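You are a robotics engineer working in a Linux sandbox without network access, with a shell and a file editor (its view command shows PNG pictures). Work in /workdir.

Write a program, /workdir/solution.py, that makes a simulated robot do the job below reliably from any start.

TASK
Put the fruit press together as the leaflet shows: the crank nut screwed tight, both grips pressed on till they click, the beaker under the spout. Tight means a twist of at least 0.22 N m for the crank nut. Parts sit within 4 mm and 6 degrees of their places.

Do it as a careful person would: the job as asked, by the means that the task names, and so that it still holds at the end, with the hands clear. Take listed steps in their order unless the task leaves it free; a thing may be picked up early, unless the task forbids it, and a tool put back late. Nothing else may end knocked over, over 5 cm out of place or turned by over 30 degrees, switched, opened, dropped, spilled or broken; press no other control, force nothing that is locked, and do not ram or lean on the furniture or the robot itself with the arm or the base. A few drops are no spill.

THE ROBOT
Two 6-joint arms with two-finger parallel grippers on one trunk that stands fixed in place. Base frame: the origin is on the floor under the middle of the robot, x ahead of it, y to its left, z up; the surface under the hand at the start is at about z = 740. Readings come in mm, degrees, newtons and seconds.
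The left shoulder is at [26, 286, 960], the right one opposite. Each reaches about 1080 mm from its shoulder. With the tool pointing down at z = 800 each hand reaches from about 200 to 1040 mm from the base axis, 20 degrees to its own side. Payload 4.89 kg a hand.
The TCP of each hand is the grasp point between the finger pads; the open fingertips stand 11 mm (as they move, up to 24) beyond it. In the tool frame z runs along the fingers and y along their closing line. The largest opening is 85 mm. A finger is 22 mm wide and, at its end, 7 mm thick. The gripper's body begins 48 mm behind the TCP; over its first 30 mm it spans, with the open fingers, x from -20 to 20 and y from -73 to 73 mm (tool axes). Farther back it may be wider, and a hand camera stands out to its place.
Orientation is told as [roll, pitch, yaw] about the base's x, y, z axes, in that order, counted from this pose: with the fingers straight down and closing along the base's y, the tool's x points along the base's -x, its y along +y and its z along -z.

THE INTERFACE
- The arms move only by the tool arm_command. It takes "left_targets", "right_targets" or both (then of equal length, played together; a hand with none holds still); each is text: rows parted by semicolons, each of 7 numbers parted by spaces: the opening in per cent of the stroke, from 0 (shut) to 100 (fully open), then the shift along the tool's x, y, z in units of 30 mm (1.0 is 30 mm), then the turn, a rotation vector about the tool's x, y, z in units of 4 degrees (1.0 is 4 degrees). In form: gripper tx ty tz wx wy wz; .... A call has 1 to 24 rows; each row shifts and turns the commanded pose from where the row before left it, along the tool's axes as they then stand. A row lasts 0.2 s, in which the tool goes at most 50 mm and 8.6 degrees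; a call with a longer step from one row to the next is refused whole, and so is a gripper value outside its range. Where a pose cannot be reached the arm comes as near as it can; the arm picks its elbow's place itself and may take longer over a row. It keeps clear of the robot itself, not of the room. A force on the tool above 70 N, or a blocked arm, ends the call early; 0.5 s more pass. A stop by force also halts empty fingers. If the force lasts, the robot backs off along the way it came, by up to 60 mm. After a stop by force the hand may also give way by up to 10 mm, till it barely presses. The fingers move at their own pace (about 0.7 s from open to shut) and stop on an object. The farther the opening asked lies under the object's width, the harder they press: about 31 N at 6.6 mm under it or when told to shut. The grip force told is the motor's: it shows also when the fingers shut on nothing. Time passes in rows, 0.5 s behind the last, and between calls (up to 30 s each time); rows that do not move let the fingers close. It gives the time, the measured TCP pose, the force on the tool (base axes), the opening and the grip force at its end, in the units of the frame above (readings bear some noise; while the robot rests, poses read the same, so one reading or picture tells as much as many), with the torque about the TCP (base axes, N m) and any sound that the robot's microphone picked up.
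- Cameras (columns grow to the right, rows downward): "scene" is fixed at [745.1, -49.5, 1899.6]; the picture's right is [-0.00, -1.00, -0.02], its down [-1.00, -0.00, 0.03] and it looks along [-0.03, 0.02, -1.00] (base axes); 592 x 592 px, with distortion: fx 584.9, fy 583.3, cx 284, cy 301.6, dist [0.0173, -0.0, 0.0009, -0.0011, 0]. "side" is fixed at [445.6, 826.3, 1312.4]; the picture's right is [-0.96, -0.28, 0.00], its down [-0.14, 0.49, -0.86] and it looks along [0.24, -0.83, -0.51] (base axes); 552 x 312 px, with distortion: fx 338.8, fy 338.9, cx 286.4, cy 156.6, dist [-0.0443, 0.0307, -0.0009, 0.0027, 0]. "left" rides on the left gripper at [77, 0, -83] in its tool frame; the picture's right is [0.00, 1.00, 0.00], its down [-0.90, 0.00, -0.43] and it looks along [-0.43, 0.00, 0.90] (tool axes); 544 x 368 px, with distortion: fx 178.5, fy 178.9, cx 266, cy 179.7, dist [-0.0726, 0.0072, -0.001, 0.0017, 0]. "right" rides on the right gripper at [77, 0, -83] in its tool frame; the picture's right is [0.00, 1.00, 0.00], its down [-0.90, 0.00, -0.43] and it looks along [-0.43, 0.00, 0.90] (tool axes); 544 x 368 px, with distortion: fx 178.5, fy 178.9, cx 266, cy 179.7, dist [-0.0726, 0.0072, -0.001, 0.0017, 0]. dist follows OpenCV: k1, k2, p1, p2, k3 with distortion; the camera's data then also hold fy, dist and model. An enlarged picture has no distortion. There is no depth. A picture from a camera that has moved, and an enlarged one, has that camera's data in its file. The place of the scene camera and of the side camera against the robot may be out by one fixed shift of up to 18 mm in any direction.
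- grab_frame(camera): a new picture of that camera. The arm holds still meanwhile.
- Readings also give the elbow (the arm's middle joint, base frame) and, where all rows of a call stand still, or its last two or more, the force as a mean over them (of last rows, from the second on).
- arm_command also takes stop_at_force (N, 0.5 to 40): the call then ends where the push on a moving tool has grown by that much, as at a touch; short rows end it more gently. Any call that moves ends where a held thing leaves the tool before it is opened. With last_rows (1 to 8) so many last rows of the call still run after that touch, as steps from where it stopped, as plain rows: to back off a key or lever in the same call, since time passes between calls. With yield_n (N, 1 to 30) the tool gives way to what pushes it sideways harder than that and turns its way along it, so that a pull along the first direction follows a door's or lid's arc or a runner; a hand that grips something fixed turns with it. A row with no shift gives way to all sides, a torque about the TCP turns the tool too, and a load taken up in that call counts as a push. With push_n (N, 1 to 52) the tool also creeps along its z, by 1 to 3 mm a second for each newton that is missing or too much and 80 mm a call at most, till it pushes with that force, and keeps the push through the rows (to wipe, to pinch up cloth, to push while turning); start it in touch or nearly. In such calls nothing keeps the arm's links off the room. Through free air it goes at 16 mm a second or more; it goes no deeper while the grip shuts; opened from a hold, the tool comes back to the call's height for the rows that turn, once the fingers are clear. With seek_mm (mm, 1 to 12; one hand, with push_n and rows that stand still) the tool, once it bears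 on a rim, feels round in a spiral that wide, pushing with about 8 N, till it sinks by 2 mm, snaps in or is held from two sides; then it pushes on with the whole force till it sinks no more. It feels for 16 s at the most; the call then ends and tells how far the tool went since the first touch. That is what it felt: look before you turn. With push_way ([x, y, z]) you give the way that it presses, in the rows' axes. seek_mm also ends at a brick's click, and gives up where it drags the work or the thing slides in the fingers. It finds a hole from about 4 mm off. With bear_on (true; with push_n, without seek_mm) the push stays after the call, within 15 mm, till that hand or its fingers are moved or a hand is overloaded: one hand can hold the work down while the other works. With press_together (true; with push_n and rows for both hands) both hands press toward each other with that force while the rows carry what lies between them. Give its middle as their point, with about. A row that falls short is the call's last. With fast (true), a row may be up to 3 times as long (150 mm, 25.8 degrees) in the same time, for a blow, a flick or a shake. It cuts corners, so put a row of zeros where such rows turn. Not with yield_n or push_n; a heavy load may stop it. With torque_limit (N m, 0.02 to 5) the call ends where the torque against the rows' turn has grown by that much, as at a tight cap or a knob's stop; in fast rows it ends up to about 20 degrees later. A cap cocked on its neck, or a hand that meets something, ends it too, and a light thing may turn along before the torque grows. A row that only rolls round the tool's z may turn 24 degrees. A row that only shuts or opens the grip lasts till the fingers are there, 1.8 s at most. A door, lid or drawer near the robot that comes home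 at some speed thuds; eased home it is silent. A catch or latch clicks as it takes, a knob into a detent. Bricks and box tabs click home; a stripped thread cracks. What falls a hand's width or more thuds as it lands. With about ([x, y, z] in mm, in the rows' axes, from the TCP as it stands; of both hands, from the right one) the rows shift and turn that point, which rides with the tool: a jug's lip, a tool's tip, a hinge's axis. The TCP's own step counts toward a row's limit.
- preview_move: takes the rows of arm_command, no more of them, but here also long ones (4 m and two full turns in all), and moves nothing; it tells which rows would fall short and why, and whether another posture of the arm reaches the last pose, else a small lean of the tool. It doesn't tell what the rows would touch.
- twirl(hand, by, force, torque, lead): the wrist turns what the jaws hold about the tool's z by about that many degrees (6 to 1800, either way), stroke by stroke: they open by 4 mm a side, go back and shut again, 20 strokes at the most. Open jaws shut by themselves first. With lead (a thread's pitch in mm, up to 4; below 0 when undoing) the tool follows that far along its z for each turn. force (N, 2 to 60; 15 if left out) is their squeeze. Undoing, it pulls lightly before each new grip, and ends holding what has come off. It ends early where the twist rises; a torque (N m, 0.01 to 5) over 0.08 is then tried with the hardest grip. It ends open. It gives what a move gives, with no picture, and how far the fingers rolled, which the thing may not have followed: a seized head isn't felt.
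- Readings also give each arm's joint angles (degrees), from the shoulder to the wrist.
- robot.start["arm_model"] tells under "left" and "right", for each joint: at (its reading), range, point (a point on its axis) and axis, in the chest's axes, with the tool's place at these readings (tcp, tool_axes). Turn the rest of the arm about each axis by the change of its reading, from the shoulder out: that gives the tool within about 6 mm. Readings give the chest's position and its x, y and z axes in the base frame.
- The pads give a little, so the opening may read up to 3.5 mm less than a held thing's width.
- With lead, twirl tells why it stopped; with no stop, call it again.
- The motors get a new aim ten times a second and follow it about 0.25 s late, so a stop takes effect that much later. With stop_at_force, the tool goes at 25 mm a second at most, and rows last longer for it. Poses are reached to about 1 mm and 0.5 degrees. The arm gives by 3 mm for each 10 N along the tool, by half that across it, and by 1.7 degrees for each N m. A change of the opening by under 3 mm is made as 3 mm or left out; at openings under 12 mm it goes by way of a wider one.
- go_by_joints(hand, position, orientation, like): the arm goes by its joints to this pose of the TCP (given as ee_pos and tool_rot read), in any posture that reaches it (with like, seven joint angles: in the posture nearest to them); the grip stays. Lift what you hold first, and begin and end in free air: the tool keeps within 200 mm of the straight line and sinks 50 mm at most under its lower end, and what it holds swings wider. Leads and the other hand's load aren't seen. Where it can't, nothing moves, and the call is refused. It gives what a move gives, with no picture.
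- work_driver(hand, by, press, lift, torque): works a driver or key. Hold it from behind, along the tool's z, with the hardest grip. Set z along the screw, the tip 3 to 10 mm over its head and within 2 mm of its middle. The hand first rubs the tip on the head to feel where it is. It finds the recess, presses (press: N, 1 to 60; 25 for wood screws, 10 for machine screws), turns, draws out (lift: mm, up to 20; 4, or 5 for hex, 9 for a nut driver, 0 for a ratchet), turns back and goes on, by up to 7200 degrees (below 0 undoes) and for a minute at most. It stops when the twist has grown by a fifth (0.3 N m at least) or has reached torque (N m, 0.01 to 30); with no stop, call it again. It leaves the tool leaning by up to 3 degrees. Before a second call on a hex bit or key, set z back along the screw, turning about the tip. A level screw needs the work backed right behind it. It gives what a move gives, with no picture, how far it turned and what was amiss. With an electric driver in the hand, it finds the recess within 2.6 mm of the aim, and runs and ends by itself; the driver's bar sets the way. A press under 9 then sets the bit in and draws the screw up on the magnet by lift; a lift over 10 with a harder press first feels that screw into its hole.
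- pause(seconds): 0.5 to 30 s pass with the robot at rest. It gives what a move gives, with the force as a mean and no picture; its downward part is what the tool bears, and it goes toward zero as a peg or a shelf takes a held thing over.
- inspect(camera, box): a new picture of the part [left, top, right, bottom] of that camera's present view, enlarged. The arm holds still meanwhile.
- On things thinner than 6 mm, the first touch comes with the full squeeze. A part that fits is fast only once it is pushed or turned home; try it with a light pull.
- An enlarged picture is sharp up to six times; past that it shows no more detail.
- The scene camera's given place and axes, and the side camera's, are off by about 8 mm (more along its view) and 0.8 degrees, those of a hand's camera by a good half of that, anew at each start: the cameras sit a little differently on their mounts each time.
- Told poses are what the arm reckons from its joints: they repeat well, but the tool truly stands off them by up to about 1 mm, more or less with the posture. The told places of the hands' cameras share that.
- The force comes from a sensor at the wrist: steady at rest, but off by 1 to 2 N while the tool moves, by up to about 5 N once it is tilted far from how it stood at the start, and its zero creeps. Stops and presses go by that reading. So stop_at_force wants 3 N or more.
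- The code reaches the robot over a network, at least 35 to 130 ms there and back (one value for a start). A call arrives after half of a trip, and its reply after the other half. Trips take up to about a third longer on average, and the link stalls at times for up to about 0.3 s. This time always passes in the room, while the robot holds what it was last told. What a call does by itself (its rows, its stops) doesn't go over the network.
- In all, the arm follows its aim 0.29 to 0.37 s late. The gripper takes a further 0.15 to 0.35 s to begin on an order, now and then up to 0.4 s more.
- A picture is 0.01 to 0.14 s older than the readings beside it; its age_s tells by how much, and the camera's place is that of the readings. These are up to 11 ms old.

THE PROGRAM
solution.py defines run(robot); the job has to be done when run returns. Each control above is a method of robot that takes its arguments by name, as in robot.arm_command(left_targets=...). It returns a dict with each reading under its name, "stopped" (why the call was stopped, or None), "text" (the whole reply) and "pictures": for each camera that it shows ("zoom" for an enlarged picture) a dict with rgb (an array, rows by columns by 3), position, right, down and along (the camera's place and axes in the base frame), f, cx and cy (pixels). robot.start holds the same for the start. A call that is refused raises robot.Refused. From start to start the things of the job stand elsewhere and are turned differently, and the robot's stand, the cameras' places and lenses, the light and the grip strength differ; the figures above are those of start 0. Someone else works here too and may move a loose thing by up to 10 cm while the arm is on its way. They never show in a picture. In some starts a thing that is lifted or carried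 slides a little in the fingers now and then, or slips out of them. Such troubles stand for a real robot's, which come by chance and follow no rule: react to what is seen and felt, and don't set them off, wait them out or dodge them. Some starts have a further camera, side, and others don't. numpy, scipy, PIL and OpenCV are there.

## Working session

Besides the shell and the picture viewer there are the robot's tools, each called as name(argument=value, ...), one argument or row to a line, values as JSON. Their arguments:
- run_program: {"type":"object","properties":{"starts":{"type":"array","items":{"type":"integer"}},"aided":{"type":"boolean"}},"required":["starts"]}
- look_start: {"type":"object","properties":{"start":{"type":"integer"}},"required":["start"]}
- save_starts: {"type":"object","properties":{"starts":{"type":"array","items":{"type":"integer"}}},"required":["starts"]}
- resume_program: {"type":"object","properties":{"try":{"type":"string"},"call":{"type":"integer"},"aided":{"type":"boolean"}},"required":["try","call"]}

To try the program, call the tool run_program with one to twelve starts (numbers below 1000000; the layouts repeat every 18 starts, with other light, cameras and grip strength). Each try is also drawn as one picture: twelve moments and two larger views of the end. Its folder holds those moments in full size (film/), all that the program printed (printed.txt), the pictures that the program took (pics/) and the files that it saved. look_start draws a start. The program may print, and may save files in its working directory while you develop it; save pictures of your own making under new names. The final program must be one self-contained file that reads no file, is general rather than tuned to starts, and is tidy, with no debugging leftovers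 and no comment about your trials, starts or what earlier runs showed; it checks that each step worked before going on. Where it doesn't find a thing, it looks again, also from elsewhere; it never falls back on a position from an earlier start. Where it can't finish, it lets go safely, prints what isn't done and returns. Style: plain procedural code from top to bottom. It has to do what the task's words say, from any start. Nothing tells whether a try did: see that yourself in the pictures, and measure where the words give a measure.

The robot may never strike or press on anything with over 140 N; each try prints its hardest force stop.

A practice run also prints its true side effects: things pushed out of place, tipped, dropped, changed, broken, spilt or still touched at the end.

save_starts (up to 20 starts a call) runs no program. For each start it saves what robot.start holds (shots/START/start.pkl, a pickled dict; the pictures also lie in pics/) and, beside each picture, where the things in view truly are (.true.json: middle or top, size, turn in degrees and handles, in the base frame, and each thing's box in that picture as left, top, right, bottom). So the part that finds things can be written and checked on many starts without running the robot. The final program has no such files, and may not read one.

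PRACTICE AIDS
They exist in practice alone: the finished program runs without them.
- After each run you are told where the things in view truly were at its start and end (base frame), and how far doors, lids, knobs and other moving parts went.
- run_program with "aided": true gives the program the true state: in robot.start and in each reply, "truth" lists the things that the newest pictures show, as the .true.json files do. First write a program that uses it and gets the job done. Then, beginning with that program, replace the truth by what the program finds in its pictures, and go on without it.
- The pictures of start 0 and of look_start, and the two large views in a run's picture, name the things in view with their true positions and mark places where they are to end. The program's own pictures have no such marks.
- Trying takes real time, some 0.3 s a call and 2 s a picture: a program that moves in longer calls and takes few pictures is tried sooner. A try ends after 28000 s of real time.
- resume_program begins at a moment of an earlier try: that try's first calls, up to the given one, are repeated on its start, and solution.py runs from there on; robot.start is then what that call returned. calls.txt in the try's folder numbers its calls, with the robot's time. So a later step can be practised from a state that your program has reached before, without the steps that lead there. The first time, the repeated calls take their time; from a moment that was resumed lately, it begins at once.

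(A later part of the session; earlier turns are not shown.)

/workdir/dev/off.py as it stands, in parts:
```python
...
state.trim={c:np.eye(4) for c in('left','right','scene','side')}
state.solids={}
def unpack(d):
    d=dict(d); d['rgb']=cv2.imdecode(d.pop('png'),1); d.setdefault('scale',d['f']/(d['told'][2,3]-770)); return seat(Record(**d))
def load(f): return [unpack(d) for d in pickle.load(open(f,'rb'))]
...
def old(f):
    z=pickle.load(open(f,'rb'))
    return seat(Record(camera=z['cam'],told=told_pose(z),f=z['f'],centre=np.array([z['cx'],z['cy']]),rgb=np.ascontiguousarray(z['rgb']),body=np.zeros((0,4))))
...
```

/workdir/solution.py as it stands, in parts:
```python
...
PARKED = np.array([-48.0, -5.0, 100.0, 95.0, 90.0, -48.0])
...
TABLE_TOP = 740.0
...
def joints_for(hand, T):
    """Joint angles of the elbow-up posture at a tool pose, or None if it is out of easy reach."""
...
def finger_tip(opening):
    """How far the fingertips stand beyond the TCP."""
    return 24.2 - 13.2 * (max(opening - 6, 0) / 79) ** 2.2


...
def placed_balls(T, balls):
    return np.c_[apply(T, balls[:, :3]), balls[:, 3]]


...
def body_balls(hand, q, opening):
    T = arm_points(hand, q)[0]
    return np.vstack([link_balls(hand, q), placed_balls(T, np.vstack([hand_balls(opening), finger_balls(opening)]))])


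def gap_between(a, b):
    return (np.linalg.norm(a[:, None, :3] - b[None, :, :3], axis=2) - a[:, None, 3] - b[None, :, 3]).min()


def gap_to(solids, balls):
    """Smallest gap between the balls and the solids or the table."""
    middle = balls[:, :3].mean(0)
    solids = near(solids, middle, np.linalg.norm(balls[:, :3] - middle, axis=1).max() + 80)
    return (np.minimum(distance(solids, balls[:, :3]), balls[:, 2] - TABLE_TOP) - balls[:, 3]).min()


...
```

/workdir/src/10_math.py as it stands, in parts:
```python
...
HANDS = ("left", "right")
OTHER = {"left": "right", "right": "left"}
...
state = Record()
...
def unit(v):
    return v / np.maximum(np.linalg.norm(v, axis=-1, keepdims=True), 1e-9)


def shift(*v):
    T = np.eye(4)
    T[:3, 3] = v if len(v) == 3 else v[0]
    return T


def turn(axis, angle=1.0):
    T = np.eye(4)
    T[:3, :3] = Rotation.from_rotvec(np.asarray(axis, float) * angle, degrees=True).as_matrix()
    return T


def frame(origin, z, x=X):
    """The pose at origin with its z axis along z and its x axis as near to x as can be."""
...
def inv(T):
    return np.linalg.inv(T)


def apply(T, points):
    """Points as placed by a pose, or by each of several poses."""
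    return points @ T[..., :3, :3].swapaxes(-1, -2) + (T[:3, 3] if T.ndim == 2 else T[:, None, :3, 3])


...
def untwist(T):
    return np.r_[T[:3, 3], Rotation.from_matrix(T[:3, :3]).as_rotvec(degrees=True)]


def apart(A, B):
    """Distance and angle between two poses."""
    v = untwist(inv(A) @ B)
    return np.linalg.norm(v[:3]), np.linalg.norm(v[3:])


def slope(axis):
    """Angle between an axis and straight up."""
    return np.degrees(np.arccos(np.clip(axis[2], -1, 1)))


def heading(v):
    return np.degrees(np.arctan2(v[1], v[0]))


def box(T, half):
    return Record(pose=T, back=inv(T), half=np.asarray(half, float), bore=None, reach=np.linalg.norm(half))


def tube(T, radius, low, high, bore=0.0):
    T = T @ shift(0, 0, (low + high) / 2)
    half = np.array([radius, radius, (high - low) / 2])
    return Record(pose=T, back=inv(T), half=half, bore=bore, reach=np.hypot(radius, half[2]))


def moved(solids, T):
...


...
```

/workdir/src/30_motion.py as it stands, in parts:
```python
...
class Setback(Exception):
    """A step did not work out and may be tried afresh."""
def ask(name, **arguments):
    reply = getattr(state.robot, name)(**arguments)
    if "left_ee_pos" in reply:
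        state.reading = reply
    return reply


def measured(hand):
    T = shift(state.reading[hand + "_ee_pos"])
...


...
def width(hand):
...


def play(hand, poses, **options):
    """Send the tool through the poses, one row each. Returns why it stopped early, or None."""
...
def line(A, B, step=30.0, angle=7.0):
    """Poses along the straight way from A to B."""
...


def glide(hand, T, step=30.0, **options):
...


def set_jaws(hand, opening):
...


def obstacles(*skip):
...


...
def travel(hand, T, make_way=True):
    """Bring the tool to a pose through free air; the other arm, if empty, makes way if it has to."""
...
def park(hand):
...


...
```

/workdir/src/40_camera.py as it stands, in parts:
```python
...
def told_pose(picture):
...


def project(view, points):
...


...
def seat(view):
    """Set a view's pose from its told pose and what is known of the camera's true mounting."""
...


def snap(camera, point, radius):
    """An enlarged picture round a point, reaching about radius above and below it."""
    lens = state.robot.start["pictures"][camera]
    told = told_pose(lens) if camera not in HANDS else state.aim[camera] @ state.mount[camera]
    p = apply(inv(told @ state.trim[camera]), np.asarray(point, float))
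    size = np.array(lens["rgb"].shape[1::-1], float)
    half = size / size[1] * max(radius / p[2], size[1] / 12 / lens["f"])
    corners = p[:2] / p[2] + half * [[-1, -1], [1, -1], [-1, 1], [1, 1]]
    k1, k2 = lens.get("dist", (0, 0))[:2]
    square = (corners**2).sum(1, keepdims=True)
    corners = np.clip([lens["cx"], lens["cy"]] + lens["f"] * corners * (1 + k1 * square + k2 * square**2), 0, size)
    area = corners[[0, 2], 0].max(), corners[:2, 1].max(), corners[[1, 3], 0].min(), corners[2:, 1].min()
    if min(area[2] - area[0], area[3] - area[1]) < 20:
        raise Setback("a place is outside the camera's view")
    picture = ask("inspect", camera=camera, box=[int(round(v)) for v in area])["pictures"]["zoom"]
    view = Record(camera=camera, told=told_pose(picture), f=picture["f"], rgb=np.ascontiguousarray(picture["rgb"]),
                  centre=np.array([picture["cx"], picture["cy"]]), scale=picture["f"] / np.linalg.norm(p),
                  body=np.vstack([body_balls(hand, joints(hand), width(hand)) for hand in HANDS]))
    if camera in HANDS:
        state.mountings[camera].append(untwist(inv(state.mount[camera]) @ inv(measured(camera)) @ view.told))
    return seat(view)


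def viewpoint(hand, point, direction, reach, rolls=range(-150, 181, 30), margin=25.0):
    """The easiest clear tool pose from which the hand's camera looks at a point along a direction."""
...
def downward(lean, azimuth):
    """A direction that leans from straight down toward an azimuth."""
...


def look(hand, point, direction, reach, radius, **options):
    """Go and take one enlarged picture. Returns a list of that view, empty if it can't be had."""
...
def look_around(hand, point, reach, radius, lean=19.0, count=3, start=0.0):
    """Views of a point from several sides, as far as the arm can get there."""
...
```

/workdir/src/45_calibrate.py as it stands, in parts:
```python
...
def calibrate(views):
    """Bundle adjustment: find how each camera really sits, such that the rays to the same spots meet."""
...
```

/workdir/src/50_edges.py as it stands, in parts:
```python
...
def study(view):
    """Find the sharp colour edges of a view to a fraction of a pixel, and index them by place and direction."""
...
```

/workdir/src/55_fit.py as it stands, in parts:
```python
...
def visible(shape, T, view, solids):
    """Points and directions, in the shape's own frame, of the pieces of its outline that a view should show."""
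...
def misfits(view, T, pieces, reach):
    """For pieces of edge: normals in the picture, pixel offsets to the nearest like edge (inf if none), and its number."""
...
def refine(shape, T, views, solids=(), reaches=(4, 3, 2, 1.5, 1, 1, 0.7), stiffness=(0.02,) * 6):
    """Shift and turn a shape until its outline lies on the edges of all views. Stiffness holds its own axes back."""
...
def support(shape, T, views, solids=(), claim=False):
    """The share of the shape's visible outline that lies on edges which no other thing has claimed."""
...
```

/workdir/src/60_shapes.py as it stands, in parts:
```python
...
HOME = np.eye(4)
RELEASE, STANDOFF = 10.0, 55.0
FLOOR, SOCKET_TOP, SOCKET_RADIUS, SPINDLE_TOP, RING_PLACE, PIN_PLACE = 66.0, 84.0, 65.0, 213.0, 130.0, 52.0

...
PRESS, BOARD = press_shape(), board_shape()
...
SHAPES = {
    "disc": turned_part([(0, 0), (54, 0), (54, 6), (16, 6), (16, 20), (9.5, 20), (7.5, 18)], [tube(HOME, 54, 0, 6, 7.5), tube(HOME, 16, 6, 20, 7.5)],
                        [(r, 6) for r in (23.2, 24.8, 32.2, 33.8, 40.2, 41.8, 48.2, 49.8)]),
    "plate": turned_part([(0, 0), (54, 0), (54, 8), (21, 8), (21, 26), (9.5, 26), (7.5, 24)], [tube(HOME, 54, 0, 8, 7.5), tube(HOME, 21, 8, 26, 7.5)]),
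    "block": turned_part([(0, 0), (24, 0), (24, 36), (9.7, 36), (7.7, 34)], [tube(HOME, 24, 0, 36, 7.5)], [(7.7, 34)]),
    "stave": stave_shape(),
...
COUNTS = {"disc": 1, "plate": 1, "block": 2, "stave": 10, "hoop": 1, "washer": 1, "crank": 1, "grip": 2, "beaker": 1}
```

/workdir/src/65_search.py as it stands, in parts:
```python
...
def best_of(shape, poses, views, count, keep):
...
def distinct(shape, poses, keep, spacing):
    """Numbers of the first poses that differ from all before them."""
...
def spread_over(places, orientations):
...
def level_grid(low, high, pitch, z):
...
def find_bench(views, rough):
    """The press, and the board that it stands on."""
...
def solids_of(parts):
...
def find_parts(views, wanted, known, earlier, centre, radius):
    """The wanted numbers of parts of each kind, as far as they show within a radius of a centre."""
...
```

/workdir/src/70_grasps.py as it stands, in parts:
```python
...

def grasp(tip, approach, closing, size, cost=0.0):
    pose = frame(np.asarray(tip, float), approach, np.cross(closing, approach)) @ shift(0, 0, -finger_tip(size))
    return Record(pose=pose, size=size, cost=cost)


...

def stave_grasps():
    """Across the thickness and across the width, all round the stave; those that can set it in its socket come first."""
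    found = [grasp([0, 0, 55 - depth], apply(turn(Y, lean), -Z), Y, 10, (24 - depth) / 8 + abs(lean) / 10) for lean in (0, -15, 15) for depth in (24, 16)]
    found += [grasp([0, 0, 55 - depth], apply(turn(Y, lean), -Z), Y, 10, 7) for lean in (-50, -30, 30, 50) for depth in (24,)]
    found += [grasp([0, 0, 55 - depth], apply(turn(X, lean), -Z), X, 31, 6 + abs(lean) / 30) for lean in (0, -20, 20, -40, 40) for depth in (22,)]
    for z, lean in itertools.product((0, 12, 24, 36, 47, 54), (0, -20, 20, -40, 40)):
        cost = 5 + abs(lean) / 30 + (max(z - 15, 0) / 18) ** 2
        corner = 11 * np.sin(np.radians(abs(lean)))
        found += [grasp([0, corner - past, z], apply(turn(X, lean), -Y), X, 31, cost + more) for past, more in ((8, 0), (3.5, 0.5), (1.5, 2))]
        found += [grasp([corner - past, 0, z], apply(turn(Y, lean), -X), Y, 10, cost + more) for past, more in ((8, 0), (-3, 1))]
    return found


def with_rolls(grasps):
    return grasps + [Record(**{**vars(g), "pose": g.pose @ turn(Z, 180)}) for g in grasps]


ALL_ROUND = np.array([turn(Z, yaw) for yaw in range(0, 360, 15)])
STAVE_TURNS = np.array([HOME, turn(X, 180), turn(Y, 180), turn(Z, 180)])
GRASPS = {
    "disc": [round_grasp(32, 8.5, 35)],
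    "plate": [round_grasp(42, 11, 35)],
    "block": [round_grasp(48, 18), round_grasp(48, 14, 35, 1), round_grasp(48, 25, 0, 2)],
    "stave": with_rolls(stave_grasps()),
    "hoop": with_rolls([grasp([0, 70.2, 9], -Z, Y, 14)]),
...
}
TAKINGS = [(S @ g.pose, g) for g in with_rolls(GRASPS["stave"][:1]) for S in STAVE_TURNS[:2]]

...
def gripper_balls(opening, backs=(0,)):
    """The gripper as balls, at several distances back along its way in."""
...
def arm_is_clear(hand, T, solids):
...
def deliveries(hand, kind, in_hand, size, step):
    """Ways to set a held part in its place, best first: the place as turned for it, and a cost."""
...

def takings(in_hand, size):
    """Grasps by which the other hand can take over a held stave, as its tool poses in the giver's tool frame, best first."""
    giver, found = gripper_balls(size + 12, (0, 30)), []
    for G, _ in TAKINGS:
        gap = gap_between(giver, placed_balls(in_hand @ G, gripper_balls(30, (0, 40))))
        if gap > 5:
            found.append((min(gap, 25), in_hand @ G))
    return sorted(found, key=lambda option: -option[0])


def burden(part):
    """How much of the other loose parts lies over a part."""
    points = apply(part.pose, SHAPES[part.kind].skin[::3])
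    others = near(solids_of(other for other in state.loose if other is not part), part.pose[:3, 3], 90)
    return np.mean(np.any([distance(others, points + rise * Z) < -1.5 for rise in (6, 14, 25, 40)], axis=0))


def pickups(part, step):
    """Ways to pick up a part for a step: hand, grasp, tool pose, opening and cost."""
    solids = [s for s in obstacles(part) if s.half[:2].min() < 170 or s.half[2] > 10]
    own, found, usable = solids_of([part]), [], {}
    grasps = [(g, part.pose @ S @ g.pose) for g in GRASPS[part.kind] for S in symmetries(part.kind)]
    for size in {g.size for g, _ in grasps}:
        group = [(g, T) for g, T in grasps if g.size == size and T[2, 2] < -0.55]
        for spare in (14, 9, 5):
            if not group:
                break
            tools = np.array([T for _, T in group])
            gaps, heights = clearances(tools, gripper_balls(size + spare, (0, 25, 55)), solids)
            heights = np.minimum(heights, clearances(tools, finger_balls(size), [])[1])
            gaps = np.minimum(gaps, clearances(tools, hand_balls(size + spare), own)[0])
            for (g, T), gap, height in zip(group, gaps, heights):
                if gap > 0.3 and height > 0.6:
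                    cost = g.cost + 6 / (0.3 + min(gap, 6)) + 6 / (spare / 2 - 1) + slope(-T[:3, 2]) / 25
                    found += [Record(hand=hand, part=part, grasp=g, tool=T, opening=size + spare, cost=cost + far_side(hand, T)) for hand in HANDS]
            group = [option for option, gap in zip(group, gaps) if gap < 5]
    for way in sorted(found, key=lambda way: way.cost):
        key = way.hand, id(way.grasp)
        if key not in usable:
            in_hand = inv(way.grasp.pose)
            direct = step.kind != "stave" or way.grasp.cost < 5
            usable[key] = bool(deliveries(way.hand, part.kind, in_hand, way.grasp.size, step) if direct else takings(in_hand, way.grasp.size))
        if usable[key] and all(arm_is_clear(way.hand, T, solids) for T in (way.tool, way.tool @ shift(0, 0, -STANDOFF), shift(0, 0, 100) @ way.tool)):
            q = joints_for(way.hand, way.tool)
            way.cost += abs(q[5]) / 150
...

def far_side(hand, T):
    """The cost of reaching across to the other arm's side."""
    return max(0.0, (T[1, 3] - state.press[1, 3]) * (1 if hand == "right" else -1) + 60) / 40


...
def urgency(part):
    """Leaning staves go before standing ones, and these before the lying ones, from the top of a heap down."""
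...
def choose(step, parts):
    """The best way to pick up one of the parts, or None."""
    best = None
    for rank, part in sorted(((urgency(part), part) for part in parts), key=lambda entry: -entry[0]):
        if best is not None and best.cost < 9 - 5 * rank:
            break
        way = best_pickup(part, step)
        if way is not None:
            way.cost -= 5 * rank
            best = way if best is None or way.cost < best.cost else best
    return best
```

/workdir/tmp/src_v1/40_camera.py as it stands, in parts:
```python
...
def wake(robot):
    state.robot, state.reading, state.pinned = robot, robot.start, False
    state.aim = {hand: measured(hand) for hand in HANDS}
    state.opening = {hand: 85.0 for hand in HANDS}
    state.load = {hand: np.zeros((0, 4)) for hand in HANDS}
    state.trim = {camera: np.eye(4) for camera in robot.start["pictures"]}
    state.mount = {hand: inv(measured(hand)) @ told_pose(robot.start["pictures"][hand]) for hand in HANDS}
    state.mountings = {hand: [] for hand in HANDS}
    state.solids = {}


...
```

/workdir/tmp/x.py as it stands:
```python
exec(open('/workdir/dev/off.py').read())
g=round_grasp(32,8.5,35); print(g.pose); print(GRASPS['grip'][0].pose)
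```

```bash
cd /workdir; python - <<'E'
def sub(f,a,b,n=1):
    s=open(f).read(); assert a in s,(f,a); open(f,'w').write(s.replace(a,b,n))
f='src/70_grasps.py'
sub(f,'''def grasp(tip, approach, closing, size, cost=0.0):
    pose = frame(np.asarray(tip, float), approach, np.cross(closing, approach)) @ shift(0, 0, -finger_tip(size))
    return Record(pose=pose, size=size, cost=cost)
''','''def grasp(tip, approach, closing, size, cost=0.0, direct=True):
    pose = frame(np.asarray(tip, float), approach, np.cross(closing, approach)) @ shift(0, 0, -finger_tip(size))
    return Record(pose=pose, size=size, cost=cost, direct=direct, passable={})
''')
a=open(f).read(); i=a.index('def stave_grasps'); j=a.index('ALL_ROUND =')
a=a[:i]+'''def stave_grasps():
    """Across the thickness and across the width, all round the stave. Only those near its end can set it in a socket."""
    found = [grasp([0, 0, 55 - depth], apply(turn(Y, lean), -Z), Y, 10, (24 - depth) / 8 + abs(lean) / 10) for lean in (0, -15, 15, -35, 35) for depth in (24, 16)]
    found += [grasp([0, 0, 33], apply(turn(X, lean), -Z), X, 31, 3 + abs(lean) / 10) for lean in (0, -20, 20, -40, 40)]
    for z, lean in itertools.product((0, 12, 24, 36, 46, 53), (0, -20, 20, -40, 40)):
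        cost = abs(lean) / 30 + (max(z - 15, 0) / 18) ** 2
        corner = 11 * np.sin(np.radians(abs(lean)))
        found += [grasp([0, corner - past, z], apply(turn(X, lean), -Y), X, 31, cost + more, False) for past, more in ((8, 0), (3.5, 0.5), (1.5, 2))]
        found += [grasp([corner - past, 0, z], apply(turn(Y, lean), -X), Y, 10, cost + more, False) for past, more in ((8, 0), (-3, 1))]
    return found


def with_rolls(grasps):
    return grasps + [Record(**{**vars(g), "pose": g.pose @ turn(Z, 180), "passable": {}}) for g in grasps]


'''+a[j:]
a=a.replace('''TAKINGS = [(S @ g.pose, g) for g in with_rolls(GRASPS["stave"][:1]) for S in STAVE_TURNS[:2]]''','''TAKINGS = STAVE_TURNS @ GRASPS["stave"][0].pose''')
i=a.index('def takings('); j=a.index('def burden(')
a=a[:i]+'''def meeting(giver, in_hand, size):
    """Where the other hand can take over a held stave by its end: the giver's tool pose and the taker's grasp, or None."""
    taker, solids, options = OTHER[giver], obstacles(), []
    for G in TAKINGS:
        gap = gap_between(gripper_balls(size + 12, (0, 30)), placed_balls(in_hand @ G, gripper_balls(30, (0, 40))))
        pointing = (in_hand @ G)[:3, 2]
        level = frame(0 * Z, Y if giver == "right" else -Y, -Z) @ inv(frame(0 * Z, Z - pointing, Z + pointing + 0.01 * X))
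        for pitch, yaw, roll in itertools.product((0, -30, 30, -60), (0, -25, 25), (0, -20, 20)) if gap > 5 else []:
            R = turn(Z, yaw) @ turn(X, roll) @ turn(Y, pitch) @ level
            for rank, spot in enumerate(((-90, -200, 180), (-90, 200, 220), (-110, 0, 300))):
                T = shift(state.press[:3, 3] + spot - apply(R, in_hand[:3, 3])) @ R
                qs = joints_for(giver, T), joints_for(taker, T @ in_hand @ G)
                if qs[0] is not None and qs[1] is not None:
                    strain = sum(np.abs(q[3:] - [95, 90, 0]) ** 2 @ [0.5, 1, 0.15] for q in qs) / 1500
                    options.append((strain + 2 * rank - min(gap, 25) / 4, T, G, qs))
    for _, T, G, qs in sorted(options, key=lambda option: option[0])[:25]:
        bodies = [body_balls(hand, q, 35) for hand, q in zip((giver, taker), qs)]
        starts = (giver, T @ shift(0, 0, -60)), (taker, T @ in_hand @ G @ shift(0, 0, -55))
        if gap_between(bodies[0][:24], bodies[1]) > 25 and gap_between(bodies[0], bodies[1][:24]) > 25:
            if min(gap_to(solids, body[8:]) for body in bodies) > 20 and all(arm_is_clear(hand, start, solids) for hand, start in starts):
                return T, G
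    return None


'''+a[j:]
i=a.index('    for way in sorted(found, key=lambda way: way.cost):'); j=a.index('def far_side(')
a=a[:i]+'''    for way in sorted(found, key=lambda way: way.cost + HANDOVER_COST * (not way.grasp.direct)):
        hand, g = way.hand, way.grasp
        if not all(arm_is_clear(hand, T, solids) for T in (way.tool, way.tool @ shift(0, 0, -STANDOFF), shift(0, 0, 100) @ way.tool)):
            continue
        if (hand, id(g)) not in direct:
            direct[hand, id(g)] = g.direct and bool(deliveries(hand, part.kind, inv(g.pose), g.size, step))
        way.direct = direct[hand, id(g)]
        if not way.direct and hand not in g.passable:
            g.passable[hand] = part.kind == "stave" and meeting(hand, inv(g.pose), g.size) is not None
        if way.direct or g.passable[hand]:
            way.cost += abs(joints_for(hand, way.tool)[5]) / 150 + HANDOVER_COST * (not way.direct)
            yield way


'''+a[j:]
a=a.replace('own, found, usable = solids_of','own, found, direct = solids_of').replace('gripper_balls(size + spare, (0, 25, 55))','gripper_balls(size + spare, (0, 25, 55, 90))')
a=a.replace('best.cost < 9 - 5 * rank','best.cost < 3 + HANDOVER_COST * (part.kind == "stave") - 5 * rank')
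open(f,'w').write(a)
sub('src/60_shapes.py','RELEASE, STANDOFF = 10.0, 55.0\n','')
sub(f,'''def grasp(tip''','''RELEASE, STANDOFF, HANDOVER_COST = 10.0, 100.0, 5.0


def grasp(tip''')
E
cat > src/75_track.py <<'E'


# ---------------------------------------------------------------- keeping track of things

def middle_of(part):
    return apply(part.pose, SHAPES[part.kind].middle)


def nearer_hand(point):
    return "left" if point[1] > state.press[1, 3] else "right"


def spot_press(camera):
    """Rough middle of the press, from one wide picture."""
    middle = np.array([620.0, 50.0, TABLE_TOP + 40])
    views = look(camera, middle, -Z, 560, 400) if camera in HANDS else [snap(camera, middle, 600)]
    poses = spread_over(level_grid((300, -400), (1000, 500), 4, TABLE_TOP + 12), [turn(Z, 180)])
    return best_of(PRESS, best_of(PRESS, poses, views, 80, 1500), views, 500, 1)[0, :3, 3].astype(float)


def calibration_views(hand, centre):
    """Views of the press and the leaflet with the hand turned many ways."""
    side, views = 1 if hand == "left" else -1, []
    for lean, azimuth, reach, rolls in ((38, 0, 300, (0, 30, -30)), (35, -70, 420, (70, 40)), (30, 60, 330, (-60, -30)),
                                        (10, 0, 330, (-100, -70, -40)), (15, 0, 360, (100, 70, 40))):
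        views += look(hand, centre + [70, 40, 60], downward(lean, side * azimuth), reach, 140, rolls=side * np.array(rolls))
    return views


def bench_views(hand, centre, start):
    """Views of the hand's half of the bench."""
    side = 1 if hand == "left" else -1
    tiles = ((20, 130), (20, 410), (-180, 410), (-180, 130))
    return [view for x, y in tiles for view in look_around(hand, centre + [x, side * y, 30], 370, 150, start=start)]


def overhead_views(centre):
    return [snap("scene", centre + [x, y, 10], 190) for x in (-160, 20) for y in (-420, -140, 140, 420)]


def survey():
    """Find how the cameras sit, and where the press and the parts are."""
    for hand in HANDS:
        park(hand)
    for camera in ("scene", "left", "right"):
        centre = spot_press(camera)
        state.furniture = [box(shift(centre - 50 * X), [220, 640, 115]), tube(shift(centre), 100, 0, 220), box(shift(centre + 330 * X), [170, 640, 290])]
        views = []
        for hand in HANDS:
            views += calibration_views(hand, centre) + bench_views(hand, centre, 0)
            park(hand)
        views += overhead_views(centre)
        doubt = calibrate(views)
        score = find_bench(views, centre)
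        log("bench", camera, centre, doubt, score, len(views), state.press[:3, 3], heading(state.press[:3, 0]))  #D
        if score > 0.35:
            break
    else:
        raise Setback("the press is not to be seen")
    leaflet = box(state.board @ shift(177, 100, 0) @ turn(Y, 30) @ shift(40, 0, 170), [40, 260, 175])
    state.furniture = moved(PRESS.solids, state.press) + moved(BOARD.solids, state.board) + [leaflet, box(state.board @ shift(440, 0, 200), [100, 700, 260])]
    update(views, state.board[:3, 3], 700)


def update(views, centre, radius):
    """Renew the list of loose parts within a radius of a centre, and take in any missing ones that show there."""
    inside = [part for part in state.loose if np.linalg.norm((middle_of(part) - centre)[:2]) < radius]
    outside = [part for part in state.loose if not any(part is other for other in inside)]
    elsewhere = outside + state.fitted + [held for held in state.held.values() if held]
    wanted = {kind: count - sum(part.kind == kind for part in elsewhere) for kind, count in COUNTS.items()}
    found = find_parts(views, {kind: count for kind, count in wanted.items() if count > 0}, outside + state.fitted, inside, centre, radius + 25)
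    for part in found:
        part.setbacks = max([old.setbacks for old in inside if old.kind == part.kind and np.linalg.norm(middle_of(old) - middle_of(part)) < 20], default=0)
    state.loose = outside + found
    log("update", centre, radius, len(views), len(inside), brief(found))  #D


def search(kind):
    """Look for lost parts of a kind: round where one was last seen, then all over the bench from new sides."""
    state.searches += 1
    start, centre = 47.0 * state.searches, state.press[:3, 3]
    if state.lost_at is not None:
        spot, state.lost_at = np.r_[state.lost_at[:2], centre[2] + 20], None
        update(look_around(nearer_hand(spot), spot, 370, 180, count=4, start=start), spot, 160)
        if any(part.kind == kind for part in state.loose):
            return
    views = []
    for hand in HANDS:
        views += bench_views(hand, centre, start)
        park(hand)
    update(views + overhead_views(centre), state.board[:3, 3], 700)


def anchored(camera, point, radius):
    """An enlarged picture whose place is set against the press, as that shows from the same spot."""
    view = snap(camera, point, radius)
    try:
        wide = snap(camera, apply(state.press, [20, 0, 60]), 125)
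    except Setback:
        return view
    solids = solids_of(state.fitted)
    seen = refine(PRESS, state.press, [wide], solids, reaches=(2.5, 2, 1.5, 1, 1, 0.7), stiffness=(3, 3, 3, 1e7, 1e7, 1e7))
    offset, score = state.press[:3, 3] - seen[:3, 3], support(PRESS, seen, [wide], solids)
    log("  anchor", camera, offset, round(score, 2), untwist(inv(state.aim[camera] @ state.mount[camera]) @ view.told))  #D
    if score > 0.2 and np.linalg.norm(offset) < 4:
        view.told = shift(offset) @ view.told
    return seat(view)


def take_post(watcher, point, across, lean=60):
    """Bring the empty hand to where its camera sees a point, as nearly along a direction as may be. Returns whether it got there."""
    natural = -50 if watcher == "left" else 50
    options = [(azimuth, tilt) for azimuth in natural + np.arange(-60, 61, 15) for tilt in (lean, lean - 18)]
    options.sort(key=lambda o: abs(o[0] - natural) / 100 + abs(o[1] - lean) / 50 - abs(apply(turn(Z, o[0]), X) @ across))
    for (azimuth, tilt), reach in itertools.product(options, (250, 320)):
        T = viewpoint(watcher, point, downward(tilt, azimuth), reach, rolls=range(-180, 180, 45), margin=30.0)
        if T is not None:
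            travel(watcher, T)
            return True
    return False


def measure_held(hand, views):
    """Find from the views how the held part sits in the fingers, which it may have slid in."""
    held = state.held[hand]
    shape, tool, solids = SHAPES[held.kind], state.aim[hand], solids_of(state.fitted)
    pad = finger_tip(held.size) - 10
    turns = np.array([shift(0, 0, pad) @ turn(Y, angle) @ shift(0, 0, -pad) for angle in np.arange(-30, 30.1, 1.5)])
    slides = spread_over(level_grid((-12, -12), (13, 19), 1.5, 0)[:, [0, 2, 1]], turns)
    poses = best_of(shape, best_of(shape, tool @ slides @ held.pose, views, 24, 600), views, 120, 600)
    options = [refine(shape, T, views, solids, reaches=(3, 2, 1.5, 1, 1, 0.7)) for T in [tool @ held.pose] + list(poses[distinct(shape, poses, 3, 5)])]
    scores = [support(shape, T, views, solids) - 0.03 * (k > 0) for k, T in enumerate(options)]
    seen = options[int(np.argmax(scores))]
    log("  held", hand, held.kind, np.round(scores, 2), untwist(shift(0, 0, -pad) @ inv(tool) @ seen @ inv(held.pose) @ shift(0, 0, pad)))  #D
    show("held", views, [(shape, seen)], solids)  #D
    if max(scores) > 0.2:
        held.pose = inv(tool) @ seen
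    return max(scores) > 0.2


def sight_part(kind, pose, cameras):
    """Where a part that should be at a pose on the press shows in the cameras, and how well."""
    shape, solids, views = SHAPES[kind], moved(PRESS.solids, state.press) + solids_of(state.fitted), []
    for camera in cameras:
        try:
            views.append(anchored(camera, apply(pose, shape.middle), 1.1 * np.linalg.norm(shape.half) + 15))
        except Setback:
            pass
    poses = best_of(shape, np.array([shift(0, 0, rise) @ pose for rise in np.arange(-6, 25, 1.0)]), views, 200, 1)
    options = [refine(shape, T, views, solids, stiffness=(2,) * 6) for T in (pose, poses[0])]
    scores = [support(shape, T, views, solids) for T in options]
    seen = options[int(scores[1] > scores[0] + 0.03)]
    log("  sight", kind, np.round(scores, 2), untwist(inv(pose) @ seen))  #D
    show("sight", views, [(shape, seen)], solids)  #D
    return seen, max(scores)
E
cat > src/80_hands.py <<'E'


# ---------------------------------------------------------------- picking and placing

def feel(hand, T, force=5.0, **options):
    """Move the tool toward a pose till it touches. Returns how far short it ended."""
    stopped = glide(hand, T, step=20.0, stop_at_force=force, **options)
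    short = apart(state.aim[hand], T)[0] if stopped else 0.0
    log("  feel", hand, stopped, round(short, 1), state.reading[hand + "_force"], untwist(inv(T) @ measured(hand)))  #D
    return short


def check_hold(hand):
    held = state.held[hand]
    if not held.size - 5 < width(hand) < held.size + 4:
        log("  width", width(hand), held.size)  #D
        state.lost_at = state.aim[hand][:3, 3]
        if width(hand) < 4:
            state.held[hand] = None
        raise Setback(f"the {held.kind} is not in the fingers as it should be")


def let_go(hand, back=60.0):
    """Open the fingers and draw the hand back."""
    held, state.held[hand] = state.held[hand], None
    set_jaws(hand, (held.size if held else width(hand)) + RELEASE)
    play(hand, [state.aim[hand] @ shift(0, 0, -d) for d in (5, 15, 30)] + line(state.aim[hand] @ shift(0, 0, -30), state.aim[hand] @ shift(0, 0, -back)))


def still_there(hand, part, views):
    """A last look from the hand on its way in; the part's pose gains from it."""
    shape, solids = SHAPES[part.kind], obstacles(part)
    view = snap(hand, middle_of(part), np.linalg.norm(shape.half) + 15)
    seen = refine(shape, part.pose, [view], solids, reaches=(2.5, 2, 1.5, 1), stiffness=(30,) * 6)
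    aside = np.linalg.norm(np.cross(apply(seen, shape.middle) - middle_of(part), unit(middle_of(part) - view.eye)))
    score = support(shape, seen, [view], solids)
    log("  last look", round(score, 2), round(aside, 1))  #D
    show("last", [view], [(shape, seen)], solids)  #D
    if score < 0.15 or aside > 2.5:
        return False
    part.pose = refine(shape, part.pose, views + [view], solids, reaches=(1.5, 1, 0.7))
    return True


def pick(step):
    """Pick up a part for a step. Returns the hand that holds it."""
    def candidates():
        return [part for part in state.loose if part.kind == step.kind]

    if not candidates():
        search(step.kind)
    way = choose(step, candidates())
    if way is None and not candidates():
        raise Setback(f"no {step.kind} is to be seen")
    target = way.part if way else max(candidates(), key=urgency)
    spot = middle_of(target)
    state.lost_at = spot
    state.searches += 1
    hand = way.hand if way else nearer_hand(spot)
    views = look_around(hand, spot, 265, 105, start=47.0 * state.searches)
    update(views, spot, 95)
    close = [part for part in candidates() if np.linalg.norm(middle_of(part) - spot) < 70]
    way = choose(step, close)
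    if way is None:
        for part in close:
            part.setbacks += 1
        raise Setback(f"the {step.kind} cannot be grasped" if close else f"the {step.kind} is gone from its place")
    hand, part = way.hand, way.part
    log("pick", step.kind, hand, middle_of(part), "size", way.grasp.size, way.opening, "cost", round(way.cost, 1), "tilt", round(slope(-way.tool[:3, 2])), way.direct)  #D
    part.setbacks += 1
    hold = inv(part.pose) @ way.tool
    state.opening[hand] = way.opening
    travel(hand, way.tool @ shift(0, 0, -STANDOFF))
    state.way_out[hand] = state.aim[hand]
    if feel(hand, way.tool @ shift(0, 0, -45), 4) > 0 or not still_there(hand, part, views):
        raise Setback(f"the {step.kind} has moved")
    if feel(hand, part.pose @ hold, 4) > 3:
        raise Setback("the fingers met something on their way in")
    set_jaws(hand, 0)
    log("  shut", width(hand), state.reading[hand + "_grasp_force"], state.reading[hand + "_force"])  #D
    if not way.grasp.size - 5 < width(hand) < way.grasp.size + 3:
        set_jaws(hand, way.opening)
        raise Setback(f"the fingers did not close on the {step.kind}")
    state.loose = [other for other in state.loose if other is not part]
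    state.held[hand] = Record(kind=part.kind, pose=inv(state.aim[hand]) @ part.pose, size=way.grasp.size, direct=way.direct)
    state.way_out[hand] = None
    stopped = play(hand, [shift(0, 0, rise) @ state.aim[hand] for rise in (2, 5, 9, 14, 20, 28, 38, 52, 70, 90, 110, 125)])
    log("  lifted", stopped, width(hand), state.reading[hand + "_force"], state.reading[hand + "_wrist_torque"])  #D
    check_hold(hand)
    return hand


def hand_over(giver):
    """Pass the held stave to the other hand, which takes it by its end. Returns that hand."""
    taker, held = OTHER[giver], state.held[giver]
    plan = meeting(giver, held.pose, held.size)
    if plan is None:
        raise Setback("the hands cannot meet")
    T, G = plan
    state.opening[taker] = 30.0
    travel(giver, T)
    check_hold(giver)
    travel(taker, T @ held.pose @ G @ shift(0, 0, -55))
    middle = (state.aim[giver] @ held.pose)[:3, 3]
    measure_held(giver, [snap(hand, middle, 65) for hand in HANDS])
    goal = state.aim[giver] @ held.pose @ G
    state.way_out[taker] = goal @ shift(0, 0, -55)
    glide(taker, goal @ shift(0, 0, -40))
    if feel(taker, goal, 4) > 6:
        raise Setback("the hands did not meet")
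    set_jaws(taker, 0)
    log("  taken", width(taker), state.reading[taker + "_force"], state.reading[taker + "_wrist_torque"])  #D
    if not 5 < width(taker) < 13:
        set_jaws(taker, 30)
        raise Setback("the other hand did not get hold of the stave")
    state.held[taker] = Record(kind="stave", pose=inv(state.aim[taker]) @ goal @ inv(G), size=10, direct=True)
    state.way_out[taker] = None
    let_go(giver)
    check_hold(taker)
    return taker


def line_up(hand, step):
    """Hold the part over its place and see how it sits in the fingers. Returns its place, as turned for it."""
    held, watcher = state.held[hand], OTHER[hand]
    for _ in range(3):
        ways = deliveries(hand, held.kind, held.pose, held.size, step)
        if not ways:
            held.direct = False
            raise Setback(f"the {held.kind} cannot be set in as it is held")
        hover = shift(step.way[0]) @ ways[0].place
        travel(hand, hover @ inv(held.pose))
        check_hold(hand)
        shape, before = SHAPES[held.kind], held.pose
        middle = apply(hover, shape.middle)
        posted = take_post(watcher, (middle + apply(state.press, [0, 0, 70])) / 2, state.aim[hand][:3, 1])
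        step.cameras = [hand, watcher] if posted else [hand]
        seen = measure_held(hand, [anchored(camera, middle, np.linalg.norm(shape.half) + 25) for camera in step.cameras])
        spin = heading(apply(inv(before) @ held.pose, X) - apply(inv(before) @ held.pose, 0 * X))
        if held.kind not in ("stave", "crank"):
            held.pose = held.pose @ turn(Z, -spin)
        if seen and apart(before, held.pose)[1] < 8:
            break
    return ways[0].place


def set_in(hand, step):
    """Bring the held part to its place and let go. Returns the pose in which it was left."""
    place = line_up(hand, step)
    held = state.held[hand]
    poses = [shift(offset) @ place @ inv(held.pose) for offset in step.way + [-1.5 * Z]]
    glide(hand, poses[0], step=5.0)
    state.way_out[hand] = poses[0]
    for T in poses[1:]:
        short = feel(hand, T, step.force)
        if short > 0:
            break
    check_hold(hand)
    short = apart(state.aim[hand], poses[-1])[0]
    if short > step.slack:
        raise Setback(f"the {held.kind} sticks {short:.0f} mm short of its place")
    state.way_out[hand] = None
    let_go(hand)
    return place
E
cat > src/85_job.py <<'E'


# ---------------------------------------------------------------- the job

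def steps():
    """The leaflet's steps: the part, its place, the offsets by which it comes in, and how far short it may be let go."""
    def step(kind, place, way, slack, force=6.0, least_gap=1.5):
        return Record(kind=kind, place=state.press @ place, way=[state.press[:3, :3] @ offset for offset in way], slack=slack, force=force, least_gap=least_gap)

    def on_spindle(kind, height, **options):
        return step(kind, shift(0, 0, height), [(SPINDLE_TOP + 14 - height) * Z], 6.0, 10.0, **options)

    found = [on_spindle("disc", FLOOR), on_spindle("plate", 86), on_spindle("block", 112), on_spindle("block", 148)]
    found += [step("stave", turn(Z, 36 * k) @ shift(SOCKET_RADIUS, 0, FLOOR + 55) @ turn(Z, 90), [128 * Z], 9.0) for k in (5, 4, 6, 3, 7, 2, 8, 1, 9, 0)]
    return found


def recover():
    """After a setback, bring the hands back into free air."""
    for hand in HANDS:
        if state.way_out[hand] is not None:
            glide(hand, state.way_out[hand], step=12.0)
            state.way_out[hand] = None
        if state.held[hand] and width(hand) < 4:
            state.held[hand], state.lost_at = None, state.aim[hand][:3, 3]


def do_step(step):
    hand = next((hand for hand in HANDS if state.held[hand]), None) or pick(step)
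    if not state.held[hand].direct:
        hand = hand_over(hand)
    place = set_in(hand, step)
    seen, score = sight_part(step.kind, place, step.cameras)
    state.fitted.append(Record(kind=step.kind, pose=place))


def wake(robot):
    state.robot, state.reading = robot, robot.start
    state.aim = {hand: measured(hand) for hand in HANDS}
    state.opening = {hand: 85.0 for hand in HANDS}
    state.held, state.way_out = dict.fromkeys(HANDS), dict.fromkeys(HANDS)
    state.trim = {camera: np.eye(4) for camera in robot.start["pictures"]}
    state.mount = {hand: inv(measured(hand)) @ told_pose(robot.start["pictures"][hand]) for hand in HANDS}
    state.loose, state.fitted, state.lost_at, state.searches = [], [], None, 0
    state.furniture = [box(shift(700, 0, TABLE_TOP), [500, 700, 270])]


def run(robot):
    if not resumed(robot):  #D
        wake(robot)
        survey()
    for number, step in enumerate(steps()):
        if number < len(state.fitted): continue  #D
        if number >= STOP: break  #D
        dump(number)  #D
        for attempt in range(6):
            try:
                do_step(step)
                break
            except Setback as trouble:
                log("SETBACK", trouble)  #D
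                recover()
        else:
            print(f"Not done: {step.kind}")
            return
E
python - <<'E'
def sub(f,a,b,n=1):
    s=open(f).read(); assert a in s,(f,a); open(f,'w').write(s.replace(a,b,n))
sub('/workdir/src/40_camera.py','''    if camera in HANDS:
        state.mountings[camera].append(untwist(inv(state.mount[camera]) @ inv(measured(camera)) @ view.told))
''','')
sub('/workdir/src/30_motion.py','''    reply = getattr(state.robot, name)(**arguments)
''','''    state.calls = getattr(state, "calls", 0) + 1  #D
    reply = getattr(state.robot, name)(**arguments)
    if reply.get("stopped") or "sound" in reply.get("text", "").lower(): log("    reply", name, reply.get("stopped"), [l for l in reply["text"].split("\\n") if not l.startswith(("left_", "right_", "chest", "time"))])  #D
''')
E
cat > dev/head.py <<'E'

import pickle, time, os, glob
np.set_printoptions(precision=1, suppress=True, linewidth=200)
def log(*a):
    t = state.reading["time"] if hasattr(state, "reading") else 0
    with open("log.txt", "a") as f: print(f"{t:.0f}#{getattr(state,'calls',0)}", *a, file=f)
def brief(parts): return " ".join(f"{p.kind[:2]}{100*p.score:.0f}" for p in parts)
def show(name, views, items, solids=()):
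    ims = []
    for v in views:
        im = v.rgb.copy(); study(v); im[v.masked] = im[v.masked] * 0.8 + [0, 0, 40]
        for sh, T in items:
            o = visible(sh, T, v, solids)
            if not len(o): continue
            for p, e in zip(project(v, apply(T, o[:, :3])), misfits(v, T, o, 2.5)[1]):
                cv2.circle(im, tuple(np.rint(p * 16).astype(int)), 20, (0, 255, 255) if abs(e) < 1.5 else (255, 0, 255), -1, cv2.LINE_AA, 4)
        ims.append(cv2.resize(im, (544, 368)))
    if ims: cv2.imwrite(f"v{state.calls:04d}_{name}.jpg", np.hstack(ims)[:, :, ::-1])
def dump(number):
    log("STEP", number, "cpu", round(time.process_time()))
    pickle.dump({k: v for k, v in vars(state).items() if k not in ("robot", "reading")} | {"time": state.reading["time"]}, open(f"state{number:02d}.pkl", "wb"))
def resumed(robot):
    if not RESUME: return False
    for f in sorted(glob.glob(RESUME)):
        d = pickle.load(open(f, "rb"))
        if abs(d["time"] - robot.start["time"]) < 3 and all(np.linalg.norm(d["aim"][h][:3, 3] - robot.start[h + "_ee_pos"]) < 3 for h in HANDS):
            vars(state).update(d); state.robot, state.reading = robot, robot.start; log("resumed", f); return True
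    raise SystemExit("no state")
E
cat > dev/build.py <<'E'
import glob,sys,re
args=dict(a.split('=') for a in sys.argv[1:] if '=' in a)
final='final' in sys.argv
out=''
for f in sorted(glob.glob('/workdir/src/*.py')):
    s=open(f).read()
    if final: s=''.join(l for l in s.splitlines(True) if not l.rstrip().endswith('#D'))
    out+=('\n\n' if out else '')+s.strip('\n')+'\n'
    if f.endswith('10_math.py') and not final: out+=open('/workdir/dev/head.py').read()+f"STOP={args.get('stop',99)}\nRESUME={args.get('resume','')!r}\n"
compile(out,'s','exec'); open('/workdir/solution.py','w').write(out); print(len(out.splitlines()),'lines')
E
python - <<'E'
def sub(f,a,b,n=1):
    s=open(f).read(); assert a in s,(f,a); open(f,'w').write(s.replace(a,b,n))
sub('/workdir/src/40_camera.py','lens = state.robot.start["pictures"][camera]','lens = state.lenses[camera]')
sub('/workdir/src/85_job.py','''    state.trim = {camera''','''    state.lenses = robot.start["pictures"]
    state.trim = {camera''')
sub('/workdir/dev/off.py',"state.solids={}\n","""def log(*a): pass
def brief(p): return ''
def show(*a): pass
def scene(i):
    state.press,state.board,state.loose=pickle.load(open(f'/workdir/tmp/pb{i}.pkl','rb')); state.fitted=[]; state.held=dict.fromkeys(HANDS); state.opening={h:40. for h in HANDS}
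    for p in state.loose: p.setbacks=0
    state.reading={h+'_joint angles':np.insert(PARKED,2,0) for h in HANDS}|{h+'_opening':40 for h in HANDS}
    leaflet = box(state.board @ shift(177, 100, 0) @ turn(Y, 30) @ shift(40, 0, 170), [40, 260, 175])
    state.furniture = moved(PRESS.solids, state.press) + moved(BOARD.solids, state.board) + [leaflet, box(state.board @ shift(440, 0, 200), [100, 700, 260])]
""")
E
cat > dev/t5.py <<'E'
exec(open('/workdir/dev/off.py').read())
for i in map(int,sys.argv[1:]):
    scene(i); out=[]; t=time.time()
    for st in steps():
        c=[p for p in state.loose if p.kind==st.kind]; w=choose(st,c)
        if w is None:
            out.append(st.kind[:2]+'!'+str([(middle_of(p)-state.press[:3,3]).round().tolist() for p in c])); p=max(c,key=urgency)
        else: p=w.part; out.append(f"{st.kind[:2]}{w.hand[0]}{'' if w.direct else '+'}{w.cost+5*urgency(p):.0f}")
        state.loose=[q for q in state.loose if q is not p]; state.fitted.append(Record(kind=st.kind,pose=st.place))
    print(i,f'{time.time()-t:.0f}s',*out,flush=True)
E
export OMP_NUM_THREADS=1; (python dev/t5.py 0 1 2 3 4 5 6 7 8 > tmp/o1 2>&1 & python dev/t5.py 9 10 11 12 13 14 15 16 17 > tmp/o2 2>&1; wait); cat tmp/o1 tmp/o2
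```

```text
Traceback (most recent call last):
  File "/workdir/dev/t5.py", line 5, in <module>
    c=[p for p in state.loose if p.kind==st.kind]; w=choose(st,c)
                                                     ~~~~~~^^^^^^
  File "/workdir/src/70_grasps.py", line 182, in choose
    way = best_pickup(part, step)
  File "/workdir/src/70_grasps.py", line 164, in best_pickup
    return min(itertools.islice(pickups(part, step), 8), key=lambda way: way.cost, default=None)
  File "/workdir/src/70_grasps.py", line 152, in pickups
    g.passable[hand] = part.kind == "stave" and meeting(hand, inv(g.pose), g.size) is not None
                                                ~~~~~~~^^^^^^^^^^^^^^^^^^^^^^^^^^^
  File "/workdir/src/70_grasps.py", line 100, in meeting
    level = frame(0 * Z, Y if giver == "right" else -Y, -Z) @ inv(frame(0 * Z, Z - pointing, Z + pointing + 0.01 * X))
                                                              ~~~^^^^^^^^^^^^^^^^^^^^^^^^^^^^^^^^^^^^^^^^^^^^^^^^^^^^^
  File "/workdir/src/10_math.py", line 47, in inv
    return np.linalg.inv(T)
           ~~~~~~~~~~~~~^^^
numpy.linalg.LinAlgError: Singular matrix
9 34s di![[45.0, -200.0, 11.0]] pl![[134.0, -359.0, 12.0]] blr5 blr2 stl+9 stl+10 stl5 stl+10 stl+11 st![[-100.0, 128.0, 18.0], [-189.0, 48.0, 5.0], [-238.0, 402.0, -1.0], [69.0, 506.0, -7.0], [-63.0, -137.0, 6.0]] st![[-189.0, 48.0, 5.0], [-238.0, 402.0, -1.0], [69.0, 506.0, -7.0], [-63.0, -137.0, 6.0]] st![[-189.0, 48.0, 5.0], [-238.0, 402.0, -1.0], [69.0, 506.0, -7.0]] st![[-238.0, 402.0, -1.0], [69.0, 506.0, -7.0]] st![[69.0, 506.0, -7.0]]
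10 59s di![[96.0, -233.0, 10.0]] pl![[89.0, -377.0, 13.0]] blr4 blr2 stl2 stl2 stl+10 stl+12 st![[-194.0, -143.0, 4.0], [-14.0, 122.0, 5.0], [-161.0, 440.0, 1.0], [-189.0, 67.0, 6.0], [-61.0, 217.0, 6.0], [15.0, 199.0, 5.0]] st![[-194.0, -143.0, 4.0], [-14.0, 122.0, 5.0], [-161.0, 440.0, 1.0], [-61.0, 217.0, 6.0], [15.0, 199.0, 5.0]] st![[-194.0, -143.0, 4.0], [-14.0, 122.0, 5.0], [-161.0, 440.0, 1.0], [15.0, 199.0, 5.0]] st![[-194.0, -143.0, 4.0], [-14.0, 122.0, 5.0], [-161.0, 440.0, 1.0]] st![[-194.0, -143.0, 4.0], [-161.0, 440.0, 1.0]] st![[-161.0, 440.0, 1.0]]
11 51s di![[71.0, -203.0, 11.0]] pl![[80.0, -377.0, 13.0]] blr4 blr2 stl3 stl+9 stl+10 stl+9 st![[-39.0, 173.0, 5.0], [-149.0, 406.0, 6.0], [-217.0, 78.0, 5.0], [-151.0, 134.0, 6.0], [-93.0, -128.0, 5.0], [-135.0, 302.0, 17.0]] st![[-39.0, 173.0, 5.0], [-149.0, 406.0, 6.0], [-217.0, 78.0, 5.0], [-151.0, 134.0, 6.0], [-93.0, -128.0, 5.0]] st![[-39.0, 173.0, 5.0], [-149.0, 406.0, 6.0], [-217.0, 78.0, 5.0], [-93.0, -128.0, 5.0]] st![[-39.0, 173.0, 5.0], [-217.0, 78.0, 5.0], [-93.0, -128.0, 5.0]] st![[-39.0, 173.0, 5.0], [-217.0, 78.0, 5.0]] st![[-39.0, 173.0, 5.0]]
12 50s di![[45.0, -200.0, 10.0]] pl![[104.0, -359.0, 13.0]] blr5 blr2 stl2 stl3 stl2 stl+13 st![[-95.0, 86.0, 10.0], [-152.0, 338.0, 5.0], [21.0, 119.0, 5.0], [-200.0, -103.0, 5.0], [-178.0, -174.0, 5.0], [-41.0, 199.0, 5.0]] st![[-152.0, 338.0, 5.0], [21.0, 119.0, 5.0], [-200.0, -103.0, 5.0], [-178.0, -174.0, 5.0], [-41.0, 199.0, 5.0]] st![[-152.0, 338.0, 5.0], [-200.0, -103.0, 5.0], [-178.0, -174.0, 5.0], [-41.0, 199.0, 5.0]] st![[-152.0, 338.0, 5.0], [-200.0, -103.0, 5.0], [-41.0, 199.0, 5.0]] st![[-152.0, 338.0, 5.0], [-41.0, 199.0, 5.0]] st![[-41.0, 199.0, 5.0]]
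13 52s di![[114.0, -196.0, 10.0]] pl![[45.0, -350.0, 13.0]] blr5 blr2 stl+9 stl3 stl2 stl+9 st![[-216.0, -124.0, 5.0], [70.0, 139.0, 5.0], [-151.0, 384.0, 5.0], [-190.0, 31.0, 5.0], [49.0, 196.0, 5.0], [-222.0, 268.0, 6.0]] st![[-216.0, -124.0, 5.0], [70.0, 139.0, 5.0], [-151.0, 384.0, 5.0], [-190.0, 31.0, 5.0], [49.0, 196.0, 5.0]] st![[70.0, 139.0, 5.0], [-151.0, 384.0, 5.0], [-190.0, 31.0, 5.0], [49.0, 196.0, 5.0]] st![[70.0, 139.0, 5.0], [-151.0, 384.0, 5.0], [49.0, 196.0, 5.0]] st![[70.0, 139.0, 5.0], [-151.0, 384.0, 5.0]] st![[-151.0, 384.0, 5.0]]
14 89s di![[94.0, -220.0, 10.0]] pl![[29.0, -371.0, 12.0]] blr5 blr2 stl2 st![[102.0, 194.0, 5.0], [-40.0, -125.0, 5.0], [-219.0, -55.0, 4.0], [-10.0, 206.0, 3.0], [-81.0, 339.0, 4.0], [-157.0, 406.0, 3.0], [-214.0, 89.0, 4.0], [-218.0, 47.0, 4.0], [-36.0, 145.0, 5.0]] st![[-40.0, -125.0, 5.0], [-219.0, -55.0, 4.0], [-10.0, 206.0, 3.0], [-81.0, 339.0, 4.0], [-157.0, 406.0, 3.0], [-214.0, 89.0, 4.0], [-218.0, 47.0, 4.0], [-36.0, 145.0, 5.0]] st![[-219.0, -55.0, 4.0], [-10.0, 206.0, 3.0], [-81.0, 339.0, 4.0], [-157.0, 406.0, 3.0], [-214.0, 89.0, 4.0], [-218.0, 47.0, 4.0], [-36.0, 145.0, 5.0]] st![[-219.0, -55.0, 4.0], [-10.0, 206.0, 3.0], [-81.0, 339.0, 4.0], [-157.0, 406.0, 3.0], [-214.0, 89.0, 4.0], [-218.0, 47.0, 4.0]] st![[-10.0, 206.0, 3.0], [-81.0, 339.0, 4.0], [-157.0, 406.0, 3.0], [-214.0, 89.0, 4.0], [-218.0, 47.0, 4.0]] st![[-10.0, 206.0, 3.0], [-157.0, 406.0, 3.0], [-214.0, 89.0, 4.0], [-218.0, 47.0, 4.0]] st![[-10.0, 206.0, 3.0], [-157.0, 406.0, 3.0], [-214.0, 89.0, 4.0]] st![[-10.0, 206.0, 3.0], [-157.0, 406.0, 3.0]] st![[-10.0, 206.0, 3.0]]
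Traceback (most recent call last):
  File "/workdir/dev/t5.py", line 5, in <module>
    c=[p for p in state.loose if p.kind==st.kind]; w=choose(st,c)
                                                     ~~~~~~^^^^^^
  File "/workdir/src/70_grasps.py", line 182, in choose
    way = best_pickup(part, step)
  File "/workdir/src/70_grasps.py", line 164, in best_pickup
    return min(itertools.islice(pickups(part, step), 8), key=lambda way: way.cost, default=None)
  File "/workdir/src/70_grasps.py", line 152, in pickups
    g.passable[hand] = part.kind == "stave" and meeting(hand, inv(g.pose), g.size) is not None
                                                ~~~~~~~^^^^^^^^^^^^^^^^^^^^^^^^^^^
  File "/workdir/src/70_grasps.py", line 100, in meeting
    level = frame(0 * Z, Y if giver == "right" else -Y, -Z) @ inv(frame(0 * Z, Z - pointing, Z + pointing + 0.01 * X))
                                                              ~~~^^^^^^^^^^^^^^^^^^^^^^^^^^^^^^^^^^^^^^^^^^^^^^^^^^^^^
  File "/workdir/src/10_math.py", line 47, in inv
    return np.linalg.inv(T)
           ~~~~~~~~~~~~~^^^
numpy.linalg.LinAlgError: Singular matrix
```

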